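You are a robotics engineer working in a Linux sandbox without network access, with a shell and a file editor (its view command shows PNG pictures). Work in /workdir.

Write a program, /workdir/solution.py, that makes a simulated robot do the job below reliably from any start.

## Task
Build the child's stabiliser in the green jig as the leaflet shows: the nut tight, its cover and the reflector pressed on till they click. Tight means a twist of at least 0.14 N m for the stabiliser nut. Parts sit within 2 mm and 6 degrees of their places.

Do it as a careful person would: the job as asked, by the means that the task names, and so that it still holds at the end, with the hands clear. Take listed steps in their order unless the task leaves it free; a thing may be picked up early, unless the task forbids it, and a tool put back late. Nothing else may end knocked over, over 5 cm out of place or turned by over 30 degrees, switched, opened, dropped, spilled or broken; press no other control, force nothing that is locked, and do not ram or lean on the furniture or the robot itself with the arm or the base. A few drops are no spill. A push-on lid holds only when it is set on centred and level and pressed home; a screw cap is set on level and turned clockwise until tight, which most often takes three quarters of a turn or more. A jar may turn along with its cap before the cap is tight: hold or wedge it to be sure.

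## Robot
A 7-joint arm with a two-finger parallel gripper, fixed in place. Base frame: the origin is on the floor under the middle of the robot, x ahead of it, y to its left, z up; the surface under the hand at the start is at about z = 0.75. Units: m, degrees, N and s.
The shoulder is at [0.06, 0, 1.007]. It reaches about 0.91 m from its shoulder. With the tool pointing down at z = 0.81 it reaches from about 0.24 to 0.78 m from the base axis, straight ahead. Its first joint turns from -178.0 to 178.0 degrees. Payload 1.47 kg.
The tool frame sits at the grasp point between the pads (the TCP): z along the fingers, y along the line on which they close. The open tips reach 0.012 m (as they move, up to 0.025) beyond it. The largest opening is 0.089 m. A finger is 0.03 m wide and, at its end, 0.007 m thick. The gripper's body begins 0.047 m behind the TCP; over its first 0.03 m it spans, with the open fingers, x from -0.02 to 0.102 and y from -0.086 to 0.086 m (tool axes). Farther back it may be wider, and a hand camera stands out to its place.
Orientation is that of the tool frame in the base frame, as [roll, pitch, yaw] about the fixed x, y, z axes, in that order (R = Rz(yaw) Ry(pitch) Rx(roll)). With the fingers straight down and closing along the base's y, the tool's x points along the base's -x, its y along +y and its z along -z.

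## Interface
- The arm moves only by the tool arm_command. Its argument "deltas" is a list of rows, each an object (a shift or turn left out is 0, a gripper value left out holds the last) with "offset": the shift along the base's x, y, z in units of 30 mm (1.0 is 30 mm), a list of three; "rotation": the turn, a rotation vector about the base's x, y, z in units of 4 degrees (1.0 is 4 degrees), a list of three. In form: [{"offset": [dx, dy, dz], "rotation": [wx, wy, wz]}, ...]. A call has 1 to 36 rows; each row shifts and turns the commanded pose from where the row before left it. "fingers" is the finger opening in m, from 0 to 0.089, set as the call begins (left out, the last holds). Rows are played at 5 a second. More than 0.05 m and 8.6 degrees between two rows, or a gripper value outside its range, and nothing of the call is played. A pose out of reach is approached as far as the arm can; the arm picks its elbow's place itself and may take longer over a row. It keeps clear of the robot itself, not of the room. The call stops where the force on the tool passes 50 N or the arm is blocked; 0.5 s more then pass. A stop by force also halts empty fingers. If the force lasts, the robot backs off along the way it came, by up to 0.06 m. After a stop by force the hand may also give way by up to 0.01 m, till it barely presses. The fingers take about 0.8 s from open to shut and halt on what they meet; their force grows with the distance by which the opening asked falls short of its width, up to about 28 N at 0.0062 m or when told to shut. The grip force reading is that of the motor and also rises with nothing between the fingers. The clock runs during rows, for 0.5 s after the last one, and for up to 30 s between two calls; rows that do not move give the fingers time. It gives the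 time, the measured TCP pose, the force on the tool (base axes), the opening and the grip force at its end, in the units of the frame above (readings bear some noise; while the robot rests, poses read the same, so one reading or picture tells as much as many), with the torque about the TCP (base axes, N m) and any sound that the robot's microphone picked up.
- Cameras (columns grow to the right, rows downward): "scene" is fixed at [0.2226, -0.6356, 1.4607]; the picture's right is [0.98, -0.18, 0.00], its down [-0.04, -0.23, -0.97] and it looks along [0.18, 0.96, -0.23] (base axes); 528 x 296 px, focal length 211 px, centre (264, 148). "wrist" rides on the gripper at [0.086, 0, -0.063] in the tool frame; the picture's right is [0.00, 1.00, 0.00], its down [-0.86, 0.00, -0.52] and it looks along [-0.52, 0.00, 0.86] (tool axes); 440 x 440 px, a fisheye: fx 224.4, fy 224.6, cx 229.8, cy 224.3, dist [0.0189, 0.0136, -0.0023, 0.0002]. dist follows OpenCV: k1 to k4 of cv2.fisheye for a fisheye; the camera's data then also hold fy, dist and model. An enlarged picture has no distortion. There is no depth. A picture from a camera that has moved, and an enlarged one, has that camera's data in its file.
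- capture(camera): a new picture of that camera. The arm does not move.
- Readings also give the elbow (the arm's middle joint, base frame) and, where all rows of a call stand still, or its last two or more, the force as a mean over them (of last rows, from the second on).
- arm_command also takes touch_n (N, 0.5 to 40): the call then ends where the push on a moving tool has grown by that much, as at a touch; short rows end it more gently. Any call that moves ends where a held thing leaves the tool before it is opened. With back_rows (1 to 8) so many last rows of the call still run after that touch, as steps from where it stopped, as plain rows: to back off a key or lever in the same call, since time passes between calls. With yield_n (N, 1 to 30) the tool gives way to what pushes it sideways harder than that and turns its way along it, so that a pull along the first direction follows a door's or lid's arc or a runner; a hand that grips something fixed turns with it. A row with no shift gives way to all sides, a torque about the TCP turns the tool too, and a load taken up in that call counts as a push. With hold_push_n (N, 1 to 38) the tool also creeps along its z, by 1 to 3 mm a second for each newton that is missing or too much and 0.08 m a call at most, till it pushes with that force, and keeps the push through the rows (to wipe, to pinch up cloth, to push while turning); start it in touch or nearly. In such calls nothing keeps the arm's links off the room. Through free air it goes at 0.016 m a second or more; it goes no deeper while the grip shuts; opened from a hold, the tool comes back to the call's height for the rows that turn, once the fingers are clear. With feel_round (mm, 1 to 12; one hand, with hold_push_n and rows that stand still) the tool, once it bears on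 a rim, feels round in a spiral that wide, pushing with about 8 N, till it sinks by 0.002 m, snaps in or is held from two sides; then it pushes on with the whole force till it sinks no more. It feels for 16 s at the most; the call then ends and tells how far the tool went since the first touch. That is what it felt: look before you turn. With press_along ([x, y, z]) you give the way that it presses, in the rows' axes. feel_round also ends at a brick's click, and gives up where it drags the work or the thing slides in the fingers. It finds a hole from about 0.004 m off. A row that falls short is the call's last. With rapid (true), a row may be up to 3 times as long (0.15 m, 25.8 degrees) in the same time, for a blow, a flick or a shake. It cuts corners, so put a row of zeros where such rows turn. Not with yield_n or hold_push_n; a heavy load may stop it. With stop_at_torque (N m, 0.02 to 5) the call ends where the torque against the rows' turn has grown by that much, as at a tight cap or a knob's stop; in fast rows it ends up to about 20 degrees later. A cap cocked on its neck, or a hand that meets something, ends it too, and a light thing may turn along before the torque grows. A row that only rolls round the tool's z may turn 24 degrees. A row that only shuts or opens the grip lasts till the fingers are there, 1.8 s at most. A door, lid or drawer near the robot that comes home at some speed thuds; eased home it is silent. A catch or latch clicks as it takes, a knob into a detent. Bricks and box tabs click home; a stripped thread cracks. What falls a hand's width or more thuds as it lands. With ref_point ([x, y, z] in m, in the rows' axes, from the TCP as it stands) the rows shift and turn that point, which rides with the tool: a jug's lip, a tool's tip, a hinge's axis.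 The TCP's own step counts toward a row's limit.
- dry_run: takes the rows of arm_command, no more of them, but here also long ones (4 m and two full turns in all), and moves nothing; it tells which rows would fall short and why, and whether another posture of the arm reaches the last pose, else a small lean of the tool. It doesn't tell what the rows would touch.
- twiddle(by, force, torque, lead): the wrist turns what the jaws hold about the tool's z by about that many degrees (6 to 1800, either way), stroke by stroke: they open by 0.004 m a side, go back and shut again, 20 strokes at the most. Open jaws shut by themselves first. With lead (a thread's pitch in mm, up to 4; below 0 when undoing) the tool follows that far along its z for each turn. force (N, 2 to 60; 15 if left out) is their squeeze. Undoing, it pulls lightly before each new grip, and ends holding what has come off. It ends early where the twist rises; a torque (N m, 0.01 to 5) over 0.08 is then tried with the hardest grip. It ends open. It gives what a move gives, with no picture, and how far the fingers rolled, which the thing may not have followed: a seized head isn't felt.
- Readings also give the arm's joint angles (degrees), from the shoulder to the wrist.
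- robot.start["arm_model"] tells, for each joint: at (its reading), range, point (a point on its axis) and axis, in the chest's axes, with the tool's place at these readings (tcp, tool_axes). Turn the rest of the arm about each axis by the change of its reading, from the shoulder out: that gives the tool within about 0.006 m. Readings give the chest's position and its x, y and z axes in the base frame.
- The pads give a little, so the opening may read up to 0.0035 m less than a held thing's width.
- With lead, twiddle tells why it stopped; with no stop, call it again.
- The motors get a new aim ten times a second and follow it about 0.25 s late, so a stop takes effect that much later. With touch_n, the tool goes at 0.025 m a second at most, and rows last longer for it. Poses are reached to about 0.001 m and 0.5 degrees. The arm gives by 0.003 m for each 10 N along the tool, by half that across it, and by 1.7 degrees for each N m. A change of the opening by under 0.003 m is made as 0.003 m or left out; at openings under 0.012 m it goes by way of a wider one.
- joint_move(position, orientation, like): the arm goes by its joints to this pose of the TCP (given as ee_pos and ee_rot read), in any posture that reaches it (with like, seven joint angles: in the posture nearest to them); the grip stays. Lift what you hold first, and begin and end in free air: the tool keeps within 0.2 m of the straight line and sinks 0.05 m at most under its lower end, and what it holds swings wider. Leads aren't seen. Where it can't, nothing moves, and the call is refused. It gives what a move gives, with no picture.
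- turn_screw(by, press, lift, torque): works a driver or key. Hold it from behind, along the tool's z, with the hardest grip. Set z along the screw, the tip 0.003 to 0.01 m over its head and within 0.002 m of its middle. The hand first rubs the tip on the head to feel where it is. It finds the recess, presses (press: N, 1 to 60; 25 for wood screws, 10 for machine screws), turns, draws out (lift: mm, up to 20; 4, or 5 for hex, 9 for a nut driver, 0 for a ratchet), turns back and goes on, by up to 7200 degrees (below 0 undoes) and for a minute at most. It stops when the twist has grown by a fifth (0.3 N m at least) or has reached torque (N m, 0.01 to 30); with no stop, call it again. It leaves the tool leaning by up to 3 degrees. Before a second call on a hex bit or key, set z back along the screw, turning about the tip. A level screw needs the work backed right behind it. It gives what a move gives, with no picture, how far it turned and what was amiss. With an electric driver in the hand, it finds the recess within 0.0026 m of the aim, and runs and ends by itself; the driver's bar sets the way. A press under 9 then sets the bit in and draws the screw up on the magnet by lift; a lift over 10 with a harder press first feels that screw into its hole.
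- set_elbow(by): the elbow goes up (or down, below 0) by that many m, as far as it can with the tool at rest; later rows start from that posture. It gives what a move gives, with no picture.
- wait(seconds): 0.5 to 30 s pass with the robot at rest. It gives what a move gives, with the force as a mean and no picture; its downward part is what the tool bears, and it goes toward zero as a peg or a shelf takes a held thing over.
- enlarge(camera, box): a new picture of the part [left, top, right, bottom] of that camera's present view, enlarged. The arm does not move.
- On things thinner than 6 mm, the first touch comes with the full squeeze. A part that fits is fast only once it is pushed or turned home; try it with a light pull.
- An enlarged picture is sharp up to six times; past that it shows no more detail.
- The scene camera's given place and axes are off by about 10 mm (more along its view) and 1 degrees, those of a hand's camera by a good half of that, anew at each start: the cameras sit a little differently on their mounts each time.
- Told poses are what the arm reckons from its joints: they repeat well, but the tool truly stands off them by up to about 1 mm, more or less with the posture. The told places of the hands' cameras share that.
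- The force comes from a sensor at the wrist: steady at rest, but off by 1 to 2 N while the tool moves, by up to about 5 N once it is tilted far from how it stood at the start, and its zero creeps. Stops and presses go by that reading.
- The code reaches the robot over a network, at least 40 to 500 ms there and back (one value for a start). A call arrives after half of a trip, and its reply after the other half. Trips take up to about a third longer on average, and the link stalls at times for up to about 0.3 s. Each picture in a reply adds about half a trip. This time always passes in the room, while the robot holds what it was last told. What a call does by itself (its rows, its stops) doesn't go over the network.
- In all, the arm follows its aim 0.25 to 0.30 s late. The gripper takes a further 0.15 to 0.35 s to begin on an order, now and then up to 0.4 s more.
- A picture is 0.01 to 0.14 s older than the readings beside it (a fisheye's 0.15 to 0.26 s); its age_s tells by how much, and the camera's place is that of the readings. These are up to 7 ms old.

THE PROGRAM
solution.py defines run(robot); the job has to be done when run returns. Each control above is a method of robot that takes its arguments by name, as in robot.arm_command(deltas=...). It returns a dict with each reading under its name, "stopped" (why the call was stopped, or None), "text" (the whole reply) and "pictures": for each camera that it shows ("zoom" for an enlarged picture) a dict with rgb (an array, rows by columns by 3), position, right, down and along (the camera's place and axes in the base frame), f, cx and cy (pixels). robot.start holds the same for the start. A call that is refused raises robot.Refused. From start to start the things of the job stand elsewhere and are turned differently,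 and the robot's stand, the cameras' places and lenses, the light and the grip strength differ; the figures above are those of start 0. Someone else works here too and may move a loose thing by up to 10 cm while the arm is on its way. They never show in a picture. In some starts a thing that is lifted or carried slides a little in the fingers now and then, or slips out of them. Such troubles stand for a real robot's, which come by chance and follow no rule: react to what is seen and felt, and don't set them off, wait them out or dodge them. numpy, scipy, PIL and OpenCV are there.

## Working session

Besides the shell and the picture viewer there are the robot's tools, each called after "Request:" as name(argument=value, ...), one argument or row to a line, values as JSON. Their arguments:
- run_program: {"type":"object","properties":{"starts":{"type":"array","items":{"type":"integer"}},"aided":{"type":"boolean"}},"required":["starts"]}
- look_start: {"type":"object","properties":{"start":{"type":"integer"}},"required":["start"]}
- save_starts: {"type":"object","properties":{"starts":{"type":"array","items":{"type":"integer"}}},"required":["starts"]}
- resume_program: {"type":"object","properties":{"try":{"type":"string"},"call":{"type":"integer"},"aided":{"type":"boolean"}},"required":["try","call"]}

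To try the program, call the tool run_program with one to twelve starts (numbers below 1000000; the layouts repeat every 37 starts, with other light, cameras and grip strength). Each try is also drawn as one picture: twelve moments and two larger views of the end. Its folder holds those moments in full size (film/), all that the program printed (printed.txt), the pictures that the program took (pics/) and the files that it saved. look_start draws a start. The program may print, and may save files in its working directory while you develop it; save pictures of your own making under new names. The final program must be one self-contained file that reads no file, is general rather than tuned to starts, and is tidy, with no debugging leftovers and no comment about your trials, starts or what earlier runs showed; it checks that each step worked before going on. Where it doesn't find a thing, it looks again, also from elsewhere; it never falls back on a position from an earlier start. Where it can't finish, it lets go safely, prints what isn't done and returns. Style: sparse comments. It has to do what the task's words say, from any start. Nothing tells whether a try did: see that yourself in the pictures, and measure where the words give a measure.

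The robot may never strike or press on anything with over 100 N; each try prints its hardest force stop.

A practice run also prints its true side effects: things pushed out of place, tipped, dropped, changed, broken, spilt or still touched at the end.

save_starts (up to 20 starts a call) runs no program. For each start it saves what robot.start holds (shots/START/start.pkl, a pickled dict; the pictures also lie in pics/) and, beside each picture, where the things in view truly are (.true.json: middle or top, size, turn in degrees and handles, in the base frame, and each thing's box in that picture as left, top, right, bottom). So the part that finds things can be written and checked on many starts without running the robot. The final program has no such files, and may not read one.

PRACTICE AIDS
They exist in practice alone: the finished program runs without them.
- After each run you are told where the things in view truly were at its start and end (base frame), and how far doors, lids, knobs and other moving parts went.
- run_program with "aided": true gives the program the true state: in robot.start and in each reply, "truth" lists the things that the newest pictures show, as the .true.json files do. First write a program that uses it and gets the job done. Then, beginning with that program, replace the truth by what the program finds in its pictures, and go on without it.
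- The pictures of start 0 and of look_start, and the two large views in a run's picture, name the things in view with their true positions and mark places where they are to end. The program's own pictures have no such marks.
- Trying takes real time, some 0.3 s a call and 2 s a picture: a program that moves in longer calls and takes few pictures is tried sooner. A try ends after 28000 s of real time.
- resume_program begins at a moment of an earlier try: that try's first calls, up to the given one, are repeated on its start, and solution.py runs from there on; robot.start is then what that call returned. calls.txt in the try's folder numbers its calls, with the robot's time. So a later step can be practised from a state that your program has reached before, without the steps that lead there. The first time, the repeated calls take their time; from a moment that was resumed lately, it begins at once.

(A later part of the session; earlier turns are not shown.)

```bash
cd /workdir && ls && wc -l src/*.py && cat src/a_core.py src/b_view.py
```

```text
ba.pkl
ba.py
base.py
c1.py
c2.py
c3.py
c4.py
c5.py
c6.py
c7.py
chaos.py
d1.py
d2.py
dev.py
e1.py
e2.py
e3.py
ev.out
ev.py
gen.py
j1.py
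jigfit.pkl
lay.py
lg.sh
m2.py
m3.py
m4.py
m5.py
m6.py
m7.py
me.py
meas.py
mk.sh
mo.py
mont.py
off.py
p1.py
p2.py
p3.py
pics
resume.py
resume_t.py
rs.sh
runs
shots
sl.py
sl2.py
sl3.py
solution.py
src
src_021
src_025
src_032
src_034
src_039
src_040
src_042
src_044
src_old
start0
sub.py
t1.py
t10.py
t11.py
t12.py
t13.py
t14.py
t15.py
t16.py
t17.py
t18.py
t19.pkl
t19.py
t2.py
t20.py
t21.py
t22.py
t23.py
t24.py
t25.py
t26.py
t27.py
t28.py
t29.py
t3.py
t30.py
t31.py
t32.py
t33.py
t34.py
t35.py
t36.py
t37.py
t38.py
t39.py
t4.py
t40.py
t41.py
t5.py
t6.py
t7.py
t8.py
t9.py
x1.py
x2.py
   344 src/a_core.py
   203 src/b_view.py
    78 src/c_things.py
   326 src/c_units.py
   223 src/d_site.py
   201 src/e_find.py
   329 src/f_hand.py
   280 src/g_job.py
  1984 total
"""Builds the child's stabiliser in the green jig. Lengths are in mm, angles in degrees."""
from collections import namedtuple
from contextlib import suppress
from functools import lru_cache
from itertools import product

import cv2
import numpy as np
from scipy.optimize import least_squares
from scipy.spatial import cKDTree
from scipy.spatial.transform import Rotation

UP = np.array([0.0, 0.0, 1.0])
DOWN = [0, 0, -1]
OPEN = 88.0


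class Trouble(Exception):
    """A step did not work."""


class Lost(Exception):
    """The job cannot be finished."""


# ---------------------------------------------------------------- geometry

def vec(*xs):
    return np.array(xs, float)


def norm(v):
    return np.linalg.norm(v, axis=-1)


def wrap(angle, period=360.0):
    return (angle + period / 2) % period - period / 2


def bearing(v):
    return np.degrees(np.arctan2(v[1], v[0]))


def turn(*rotvec):
    return cv2.Rodrigues(np.radians(vec(*rotvec)))[0]


def turn_of(R):
    return np.degrees(Rotation.from_matrix(R).as_rotvec())


class Frame:
    def __init__(self, p, R=np.eye(3)):
        self.p, self.R = np.array(p, float), R

    def __call__(self, *local):
        return np.asarray(local[0] if len(local) == 1 else local, float) @ self.R.T + self.p

    def __mul__(self, other):
        return Frame(self(other.p), self.R @ other.R)

    def local(self, points):
        return (points - self.p) @ self.R

    def inverse(self):
        return Frame(-self.p @ self.R, self.R.T)

    def moved(self, shift):
        return Frame(self.p + shift, self.R)

    @property
    def yaw(self):
        return bearing(self.R[:, 0])

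    @property
    def lean(self):
        return np.degrees(np.arccos(np.clip(self.R[2, 2], -1, 1)))


def upright(p, yaw=0.0):
    return Frame(p, turn(0, 0, yaw))


def tool_frame(p, yaw, tilt=0.0, cant=0.0):
    """Fingers down with the camera towards yaw; a tilt swings the camera over the fingertips, a cant lifts one finger."""
    return Frame(p, turn(0, 0, yaw) @ turn(0, -tilt, 0) @ turn(180 - cant, 0, 0))


def tool_angles(tool):
    x, y, z = tool.R[2]
    return vec(tool.yaw, *np.degrees([np.arctan2(x, np.hypot(y, z)), np.arctan2(y, -z)]))


def box_distance(points, middle, half):
    out = np.abs(points - middle) - half
    return norm(np.maximum(out, 0)) + np.minimum(out.max(-1), 0)


class Box:
    def __init__(self, x, y, z, frame=Frame((0, 0, 0))):
        self.span, self.frame = np.sort(vec(x, y, z)), frame
        self.middle, self.half = self.span.mean(1), np.ptp(self.span, axis=1) / 2

    def at(self, frame):
        return Box(*self.span, frame * self.frame)

    def distance(self, points):
        return box_distance(self.frame.local(points), self.middle, self.half)

    def hides(self, eye, points, margin=0.0):
        eye = self.frame.local(eye)
        way = self.frame.local(points) - eye + 1e-9
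        a, b = (self.span[:, 0] - margin - eye) / way, (self.span[:, 1] + margin - eye) / way
        return np.maximum(np.minimum(a, b).max(-1), 0) < np.minimum(np.maximum(a, b).min(-1), 1)

    def skin(self, step=6.0):
        axes = [np.linspace(lo, hi, int(np.ceil((hi - lo) / step)) + 1) for lo, hi in self.span]
        grid = np.stack(np.meshgrid(*axes), -1).reshape(-1, 3)
        return self.frame(grid[((grid == self.span[:, 0]) | (grid == self.span[:, 1])).any(1)])


def drum(radius, low, high):
    """Points on the wall and top of an upright cylinder."""
    rims = [(radius, z) for z in np.linspace(low, high, int((high - low) / 6) + 2)]
    rims += [(r, high) for r in np.arange(0.1, radius, 6)]
    return np.vstack([ring(r, z, int(r * 1.5) + 6)[:, :3] for r, z in rims])


# Outlines are rows of a point and its tangent.
def ring(radius, z, n=48, start=0.0, end=360.0, x=0.0):
    a = np.radians(start + (np.arange(n) + 0.5) * (end - start) / n)
    return np.c_[x + radius * np.cos(a), radius * np.sin(a), np.full(n, z), -np.sin(a), np.cos(a), np.zeros(n)]


def line(a, b, n=10):
    a, b = vec(*a), vec(*b)
    return np.c_[a + np.linspace(0.1, 0.9, n)[:, None] * (b - a), np.tile((b - a) / norm(b - a), (n, 1))]


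def hexagon(flats, z):
    corners = ring(flats / 3 ** 0.5, z, 6)[:, :3]
    return np.vstack([line(corners[k - 1], corners[k], 8) for k in range(6)])


def facing(outline, eye, slope=0):
    """The points of an anticlockwise outline whose face the eye sees. The slope is that of the face's
    normal: 0 on an outer wall, 90 on a top and 180 in a bore."""
    normals = np.cos(np.radians(slope)) * np.cross(outline[:, 3:], UP) + np.sin(np.radians(slope)) * UP
    return outline[(normals * (eye - outline[:, :3])).sum(1) > 0]


def circles(eye, *edges):
    """What the eye sees of a round thing's edges, each given by its radius, height and slope."""
    return np.vstack([facing(ring(radius, z, int(np.clip(5 * radius, 32, 64))), eye, slope) for radius, z, slope in edges])


def flanks(radius, low, high, eye, n=12):
    """The two side lines of an upright cylinder."""
    away = np.hypot(eye[0], eye[1])
    if away < radius + 25:
        return np.zeros((0, 6))
    angles = np.radians(bearing(eye)) + vec(-1, 1) * np.arccos(radius / away)
    feet = radius * np.c_[np.cos(angles), np.sin(angles)]
    return np.vstack([line((*f, low), (*f, high), n) for f in feet])


# ---------------------------------------------------------------- the arm

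def tip_depth(gap):
    """How far the fingertips reach beyond the tool's origin."""
    return np.sqrt(55.0 ** 2 - (gap / 2 - 9.0) ** 2) - 30.0


# The gripper's body, the wrist and the camera.
HAND_BODY = [Box((-22, 22), (-53, 53), (-78, -47)), Box((-28, 28), (-53, 53), (-95, -78)), Box((-39, 39), (-53, 53), (-160, -95)),
             Box((-62, -30), (-18, 18), (-130, -78)), Box((-48, 48), (-62, 62), (-300, -160)),
             Box((66, 108), (-15, 15), (-88, -46)), Box((30, 90), (-7, 7), (-125, -70))]


@lru_cache(None)
def finger_boxes(gap, side=1):
    """A finger from its tip to its root, then its bent outer link in slices."""
    tip, inner = tip_depth(gap), gap / 2
    swing = np.radians(60.5) - np.arcsin((inner - 9) / 55)
    elbow = 35 + 55.5 * np.cos(swing), -91 + 55.5 * np.sin(swing)
    sizes = [(15.5, inner + 8, tip - 16, tip), (16, inner + 15, tip - 44, tip - 16), (17, inner + 24, -50, tip - 44)]
    cuts = np.linspace(-95, tip - 44, 8)
    for low, high in zip(cuts, cuts[1:]):
        outer = np.interp(np.clip(elbow[1], low, high), (-98, elbow[1] - 3, elbow[1] + 6, tip - 44), (46, elbow[0], elbow[0], inner + 19))
        sizes.append((9, outer + 1, low, high))
    return [Box((-x, x), (side * inner, side * outer), z) for x, outer, *z in sizes]


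@lru_cache(None)
def half_hand(gap):
    """The middles and half sizes of the boxes on one side of the hand."""
    boxes = finger_boxes(gap) + HAND_BODY
    return np.array([box.middle for box in boxes]), np.array([box.half for box in boxes])


class Arm:
    def __init__(self, robot):
        self.robot, self.clicks = robot, 0
        self.read(robot.start)
        self.aim = self.tool
        model = robot.start["arm_model"]
        chest = vec(*robot.start["chest position"]) * 1000
        self.zero, self.limits = vec(*model["at"]), np.array(model["range"])
        self.pivots = np.array(model["point"]) * 1000 + chest
        self.axes = np.array(model["axis"]) / norm(np.array(model["axis"]))[:, None]
        self.home = Frame(vec(*model["tcp"]) * 1000 + chest, self.tool.R)
        self.shoulder = self.pivots[0]

    def read(self, reply):
        self.reply = reply
        self.tool = Frame(vec(*reply["ee_pos"]) * 1000, Rotation.from_euler("xyz", reply["ee_rot"], degrees=True).as_matrix())
        self.gap = reply["finger_gap"] * 1000
        self.force = vec(*reply["wrist_force"])
        self.joints = vec(*reply["joint angles"])
        self.clicks += any(sound in str(reply.get("heard")) for sound in ("snap", "click"))
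        return reply

    def forward(self, joints):
        chain, pivots, axes = Frame((0, 0, 0)), [], []
        for pivot, axis, angle in zip(self.pivots, self.axes, joints - self.zero):
            pivots.append(chain(pivot))
            axes.append(chain.R @ axis)
            R = turn(*axis * angle)
            chain = chain * Frame(pivot - R @ pivot, R)
        return chain * self.home, np.array(pivots), np.array(axes)

    def wrist_roll(self, tool):
        return wrap(bearing(tool.p - self.shoulder) - tool.yaw)

    def wrist_point(self, tool):
        flange = tool(0, 0, -247)
        out = flange - self.shoulder
        out -= tool.R[:, 2] * (out @ tool.R[:, 2])
        return flange - 76 * out / norm(out)

    def stretch(self, tool):
        return norm(self.wrist_point(tool) - self.shoulder)

    def wrist_angles(self, tool):
        """About how the last three joints stand for this pose, with the elbow up."""
        out = self.wrist_point(tool) - self.shoulder
        span = norm(out)
        droop = np.degrees(np.arccos(np.clip((351 ** 2 + span ** 2 - 298 ** 2) / (702 * span), -1, 1)) - np.arcsin(out[2] / span)) + 12.75
        along, aside, above = tool.R[:, 2] @ turn(0, 0, bearing(out)) @ turn(0, droop, 0)
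        hinge = np.cross(turn(0, 0, bearing(out)) @ turn(0, droop, 0)[:, 0], tool.R[:, 2]) @ tool.R
        return np.degrees([np.arctan2(aside, -above), np.arccos(along), np.arctan2(-hinge[0], -hinge[1])])

    def reaches(self, tool, slack=0):
        (twist, bend, roll), (_, tilt, cant) = self.wrist_angles(tool), tool_angles(tool)
        return 230 - slack < self.stretch(tool) < 641 + slack / 4 and abs(self.wrist_roll(tool)) < 158 + slack \
            and abs(twist) < 95 + slack and bend > 24 - slack and abs(roll) < 160 + slack and tilt < 72 + slack / 4 and abs(cant) < 50

    def tangled(self):
        return abs(self.joints[6] - self.wrist_angles(self.tool)[2]) > 60 or self.joints[5] < 5 or abs(self.joints[2]) > 95

    def raise_elbow(self):
        """The arm lets its elbow sink sideways to spare the wrist, which brings the forearm near the bench."""
        elbow, wrist = self.forward(self.joints)[1][3:5] - self.shoulder
        if abs(np.cross(wrist, elbow)[2]) / norm(wrist[:2]) > 120 and elbow[2] < 170:
            self.read(self.robot.set_elbow(by=0.25))

    def pulled_in(self, tool):
        inward = (self.shoulder - tool.p) * (1, 1, 0)
        for _ in range(4):
            tool = tool.moved(inward / norm(inward) * max(0, self.stretch(tool) - 640) * 1.2)
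        return tool

    def posture(self, tool):
        """Joint angles for the pose with the elbow up."""
        joints = vec(bearing(tool.p - self.shoulder), 20, 0, 90, 0, 70, self.wrist_roll(tool))
        for _ in range(40):
            now, pivots, axes = self.forward(joints)
            miss = np.r_[tool.p - now.p, 300 * np.radians(turn_of(tool.R @ now.R.T))]
            J = np.r_[np.cross(axes, now.p - pivots).T, 300 * axes.T]
            step = np.degrees(J.T @ np.linalg.solve(J @ J.T + 100 * np.eye(6), miss))
            joints = np.clip(joints + step * min(1, 20 / (np.abs(step).max() + 1e-9)), *self.limits.T)
        return joints

    def swing_to(self, tool):
        angles = Rotation.from_matrix(tool.R).as_euler("xyz", degrees=True)
        self.read(self.robot.joint_move(position=(tool.p / 1000).tolist(), orientation=angles.tolist(),
                                        like=self.posture(tool).tolist()))
        self.aim = self.tool

    def between(self, a, b, step, angle=8.0):
        """Poses from a to b that turn the way round the wrist allows."""
        angles, sweep = tool_angles(a), tool_angles(b) - tool_angles(a)
        sweep[0] = wrap(bearing(b.p - self.shoulder) - bearing(a.p - self.shoulder)) - self.wrist_roll(b) + self.wrist_roll(a)
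        n = int(max(norm(b.p - a.p) / step, norm(sweep) / angle)) + 1
        return [tool_frame(a.p + (b.p - a.p) * k / n, *angles + sweep * k / n) for k in range(1, n)] + [b]

    def play(self, steps, **options):
        """Runs steps of shift and turn; tells whether they all ran."""
        rows = []
        for shift, spin in steps:
            n = int(max(norm(shift) / 49, norm(spin) / 8.5)) + 1
            rows += [{"offset": (shift / n / 30).tolist(), "rotation": (spin / n / 4).tolist()}] * n
        for k in range(0, len(rows), 36):
            if self.read(self.robot.arm_command(deltas=rows[k:k + 36], **options))["stopped"]:
                self.aim = self.tool
                return False
        # The tool scatters round its aim, so each reading corrects the aim only in part.
        miss = self.tool.p - self.aim.p - sum(shift for shift, _ in steps)
        self.aim = self.tool.moved(-0.7 * miss * (norm(miss) < 2))
        return True

    def follow(self, poses, **options):
        steps = [(b.p - a.p, turn_of(b.R @ a.R.T)) for a, b in zip([self.aim] + poses, poses)]
        return self.play(steps + still(2), **options)

    def move(self, tool, step=35.0, **options):
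        return self.follow(self.between(self.aim, tool, step), **options)

    def shift(self, by, step=20.0, **options):
        n = int(norm(by) / step) + 1
        return self.play([(by / n, np.zeros(3))] * n + still(2), **options)

    def fingers(self, gap):
        rows = 4 + int(abs(gap - self.gap) / 20)
        self.play(still(rows), fingers=min(gap, OPEN) / 1000)

    def twiddle(self, **options):
        """Turns what is between the fingers, then draws them off it and unwinds the wrist."""
        reply = self.read(self.robot.twiddle(**options))
        self.aim = self.tool
        self.shift(UP * 25)
        excess = self.joints[6] - np.clip(self.joints[6], -100, 100)
        rows = int(abs(excess) / 8) + 1
        self.play([(np.zeros(3), UP * excess / rows)] * rows + still(2))
        return reply

    def rest(self):
        self.read(self.robot.wait(seconds=0.5))


def still(rows):
    return [(np.zeros(3), np.zeros(3))] * rows


# ---------------------------------------------------------------- pictures

class View:
    """A picture from the hand camera, whose told place is corrected by the mount error."""

    def __init__(self, picture, tool, gap, error):
        self.rgb = picture["rgb"]
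        self.smooth = cv2.GaussianBlur(self.rgb.astype(np.float32), (0, 0), 0.8)
        u, _, v = np.linalg.svd(np.c_[picture["right"], picture["down"], picture["along"]])
        self.told = Frame(vec(*picture["position"]) * 1000, u @ v)
        self.focal = vec(picture["f"], picture.get("fy", picture["f"]))
        self.centre = vec(picture["cx"], picture["cy"]) - 0.5
        self.dist = picture.get("dist")
        self.tool, self.gap = tool, gap
        self.eye = self.told * error

    def project(self, points, eye=None):
        d = (eye or self.eye).local(points)
        if self.dist is None:
            return d[..., :2] / np.maximum(d[..., 2:], 1e-3) * self.focal + self.centre
        r = norm(d[..., :2])[..., None] + 1e-9
        t = np.arctan2(r, d[..., 2:])
        return d[..., :2] / r * t * np.polyval([*self.dist[::-1], 1], t * t) * self.focal + self.centre

    def sample(self, image, pixels):
        flat = pixels.reshape(-1, pixels.shape[-2], 2).astype(np.float32)
        values = cv2.remap(image, flat, None, cv2.INTER_LINEAR, borderMode=cv2.BORDER_REPLICATE)
        return values.reshape(pixels.shape[:-1] + image.shape[2:])

    def shows(self, points, boxes=(), margin=1.0):
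        pixels = self.project(points)
        seen = ((pixels > 3) & (pixels < vec(*self.rgb.shape[1::-1]) - 4)).all(-1)
        if self.dist is not None:
            seen &= norm(pixels - self.centre) < 225
        for box in finger_boxes(round(self.gap))[:3] + finger_boxes(round(self.gap), -1)[:3] + HAND_BODY[:1]:
            seen &= ~box.at(self.tool).hides(self.eye.p, points, margin)
        for box in boxes:
            seen &= ~box.hides(self.eye.p, points)
        return seen

    def scale(self, point):
        """Pixels to the millimetre at this point."""
        return self.focal[0] / (norm(point - self.eye.p) if self.dist is not None else self.eye.local(point)[2])

    def slopes(self, blur):
        brightness = self.smooth.mean(2, keepdims=True) + 60
        dx, dy = (cv2.Sobel(self.smooth, cv2.CV_32F, *order) / 8 * 150 / brightness for order in ((1, 0), (0, 1)))
        return cv2.GaussianBlur(np.dstack([(dx * dx).sum(2), (dx * dy).sum(2), (dy * dy).sum(2)]), (0, 0), blur)

    def ray(self, pixels):
        """The directions of an enlarged picture's pixels."""
        flat = (pixels - self.centre) / self.focal
        return np.concatenate([flat, np.ones_like(flat[..., :1])], -1) @ self.eye.R.T

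    def steps_across(self, points, tangents, reach):
        """The picture's colour steps along the outline's normals, out to reach pixels."""
        pixels = self.project(points)
        along = self.project(points + 0.1 * tangents) - pixels
        along /= norm(along)[:, None] + 1e-9
        across = along[:, ::-1] * (1, -1)
        offsets = np.arange(-np.ceil(reach) - 1.5, np.ceil(reach) + 2, 0.5)
        lines = pixels[:, None] + offsets[:, None] * across[:, None]
        colour = sum(self.sample(self.smooth, lines + k * along[:, None]) for k in (-1.5, 0, 1.5)) / 3
        steps = norm(colour[:, 2:] - colour[:, :-2]) * 150 / (colour[:, 1:-1].mean(2) + 60)
        return pixels, across, offsets[1:-1], steps

    def edges(self, points, tangents, reach):
        """The nearest strong edge across each point: its pixel, normal and weight."""
        reach = max(2.0, reach * self.scale(points.mean(0)))
        pixels, across, offsets, steps = self.steps_across(points, tangents, reach)
        mid = steps[:, 1:-1]
        peak = (mid >= steps[:, 2:]) & (mid >= steps[:, :-2])
        k = np.argmax(peak * np.sqrt(mid) * np.exp(-0.5 * (offsets[1:-1] / reach) ** 2), 1)
        row = np.arange(len(k))
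        a, b, c = steps[row, k], steps[row, k + 1], steps[row, k + 2]
        offset = offsets[k + 1] + 0.25 * (a - c) / np.minimum(a - 2 * b + c, -1e-6)
        return pixels + offset[:, None] * across, across, peak[row, k] * np.clip((b - 2) / 6, 0, 1)

    def outline(self, shape, frame, boxes=()):
        edges = shape(frame.local(self.eye.p))
        return edges[self.shows(frame(edges[:, :3]), boxes)]


def rank(views, shape, frames, shifts, boxes=(), blur=0.0, bar=None):
    """Scores the frames, each with the shift that lays the shape on the most edges. With a bar, each
    point of the outline adds what it scores over that, so that a fuller outline counts for more."""
    scores = np.zeros((len(frames), len(shifts)))
    for view in views:
        tensor = view.slopes(max(1.0, blur * view.scale(frames[0].p)))
        for score, frame in zip(scores, frames):
            edges = view.outline(shape, frame, boxes)
            if len(edges) < 12:
                continue
            points = frame(edges[:, :3])
            along = view.project(points + 0.1 * edges[:, 3:] @ frame.R.T) - view.project(points)
            u, v = (along / (norm(along)[:, None] + 1e-9)).T
            t = view.sample(tensor, view.project(points + shifts[:, None]))
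            across = np.sqrt(np.maximum(t[..., 0] * v * v - 2 * t[..., 1] * u * v + t[..., 2] * u * u, 0))
            lengthwise = np.sqrt(np.maximum(t[..., 0] + t[..., 2] - across ** 2, 0))
            hits = np.tanh(np.maximum(across - 1.5 * lengthwise, 0) / (3 if blur else 6))
            score += hits.mean(1) if bar is None else (hits - bar).sum(1)
    return [frames[k].moved(shifts[scores[k].argmax()]) for k in np.argsort(-scores.max(1), kind="stable")]


def search(view, shape, frames, shifts, boxes=()):
    return rank([view], shape, frames, shifts, boxes)[0]


def spins(frame, angles, pivot=None, axis=UP):
    """The frame turned by each of the angles about an axis through the pivot."""
    pivot = frame.p if pivot is None else pivot
    return [Frame(pivot, turn(*axis * angle)) * frame.moved(-pivot) for angle in angles]


def grid_of(reach, step, a=(1, 0, 0), b=(0, 1, 0)):
    line_ = np.arange(-int(reach / step), int(reach / step) + 1) * step
    return np.array([i * vec(*a) + j * vec(*b) for i in line_ for j in line_])


def cube_of(reach, step):
    return np.array(list(product(np.arange(-int(reach / step), int(reach / step) + 1) * step, repeat=3)))


def softened(misses, width):
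    return np.sign(misses) * width * np.sqrt(np.log1p((misses / width) ** 2))


def match(view, shape, frame, reach, boxes=()):
    """Pairs the outline with edges; gives a function for their distance in mm, and their weights."""
    edges = view.outline(shape, frame, boxes)
    if len(edges) < 8:
        return (lambda frame, eye=None: np.zeros(0)), np.zeros(0)
    pixels, across, weight = view.edges(frame(edges[:, :3]), edges[:, 3:] @ frame.R.T, reach)
    scale = view.scale(frame(edges[:, :3].mean(0)))
    return (lambda frame, eye=None: ((view.project(frame(edges[:, :3]), eye) - pixels) * across).sum(1) / scale), weight


def fit(views, shape, frame, slack, reaches=(1.0, 0.5, 0.3), boxes=(), axes=np.eye(3), prior=None):
    """Lays the shape on the pictures' edges. The slack is the doubt in each shift and turn along the
    axes. Gives the frame and the share of the outline that was found."""
    slack, prior = vec(*slack), prior or frame

    def posed(x):
        return Frame(prior.p + axes @ (x[:3] * slack[:3]), turn(*axes @ (x[3:] * slack[3:])) @ prior.R)

    x = np.r_[(frame.p - prior.p) @ axes, turn_of(frame.R @ prior.R.T) @ axes] / np.maximum(slack, 1e-9) * (slack > 0)
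    for reach in reaches:
        pairs = [match(view, shape, posed(x), reach, boxes) for view in views]
        x = least_squares(lambda x: np.concatenate(
            [softened(miss(posed(x)), reach / 2) * weight / 0.25 for miss, weight in pairs] + [x]), x, method="lm").x
    hits = np.concatenate([(np.abs(miss(posed(x))) < max(0.3, 0.8 / view.scale(frame.p))) * weight
                           for view, (miss, weight) in zip(views, pairs)])
    return posed(x), hits.mean() if len(hits) else 0.0


def ramp(x, low, high):
    return np.clip((x - low) / (high - low), 0, 1)


def tints(rgb):
    """Redness, yellowness and brightness on a log scale."""
    r, g, b = np.moveaxis(np.log(rgb.astype(np.float32) + 10), -1, 0)
    return r - g, g - b, (r + g + b) / 3


def ground(centre, yaw, half_x, half_y, step):
    """A level grid of points."""
    x, y = np.meshgrid(np.arange(-half_x, half_x + step / 2, step), np.arange(-half_y, half_y + step / 2, step))
    return upright(centre, yaw)(np.dstack([x, y, 0 * x]))


class Camera:
    def __init__(self, arm):
        self.arm = arm
        self.error = Frame((0, 0, 0))
        self.mounts = []
        self.lens = self.view(arm.robot.start["pictures"]["wrist"])

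    def view(self, picture):
        view = View(picture, self.arm.tool, self.arm.gap, self.error)
        if len(self.mounts) < 40:
            self.mounts.append(self.arm.tool.inverse() * view.told)
            R = Rotation.from_matrix([m.R for m in self.mounts]).mean().as_matrix()
            self.told_mount = Frame(np.mean([m.p for m in self.mounts], 0), R)
        view.tool = view.told * self.told_mount.inverse()
        return view

    @property
    def mount(self):
        return self.told_mount * self.error

    def wide(self):
        return self.view(self.arm.robot.capture(camera="wrist")["pictures"]["wrist"])

    def close(self, point, radius):
        """An enlarged picture of the ball of this radius round the point."""
        eye = self.arm.tool * self.mount
        half = np.clip(self.lens.focal[0] * np.arctan(radius / norm(point - eye.p)), 32, 130)
        x, y = np.clip(self.lens.project(point, eye), half, vec(*self.lens.rgb.shape[1::-1]) - half)
        box = [float(c) for c in (x - half, y - half, x + half, y + half)]
        return self.view(self.arm.robot.enlarge(camera="wrist", box=box)["pictures"]["zoom"])
```

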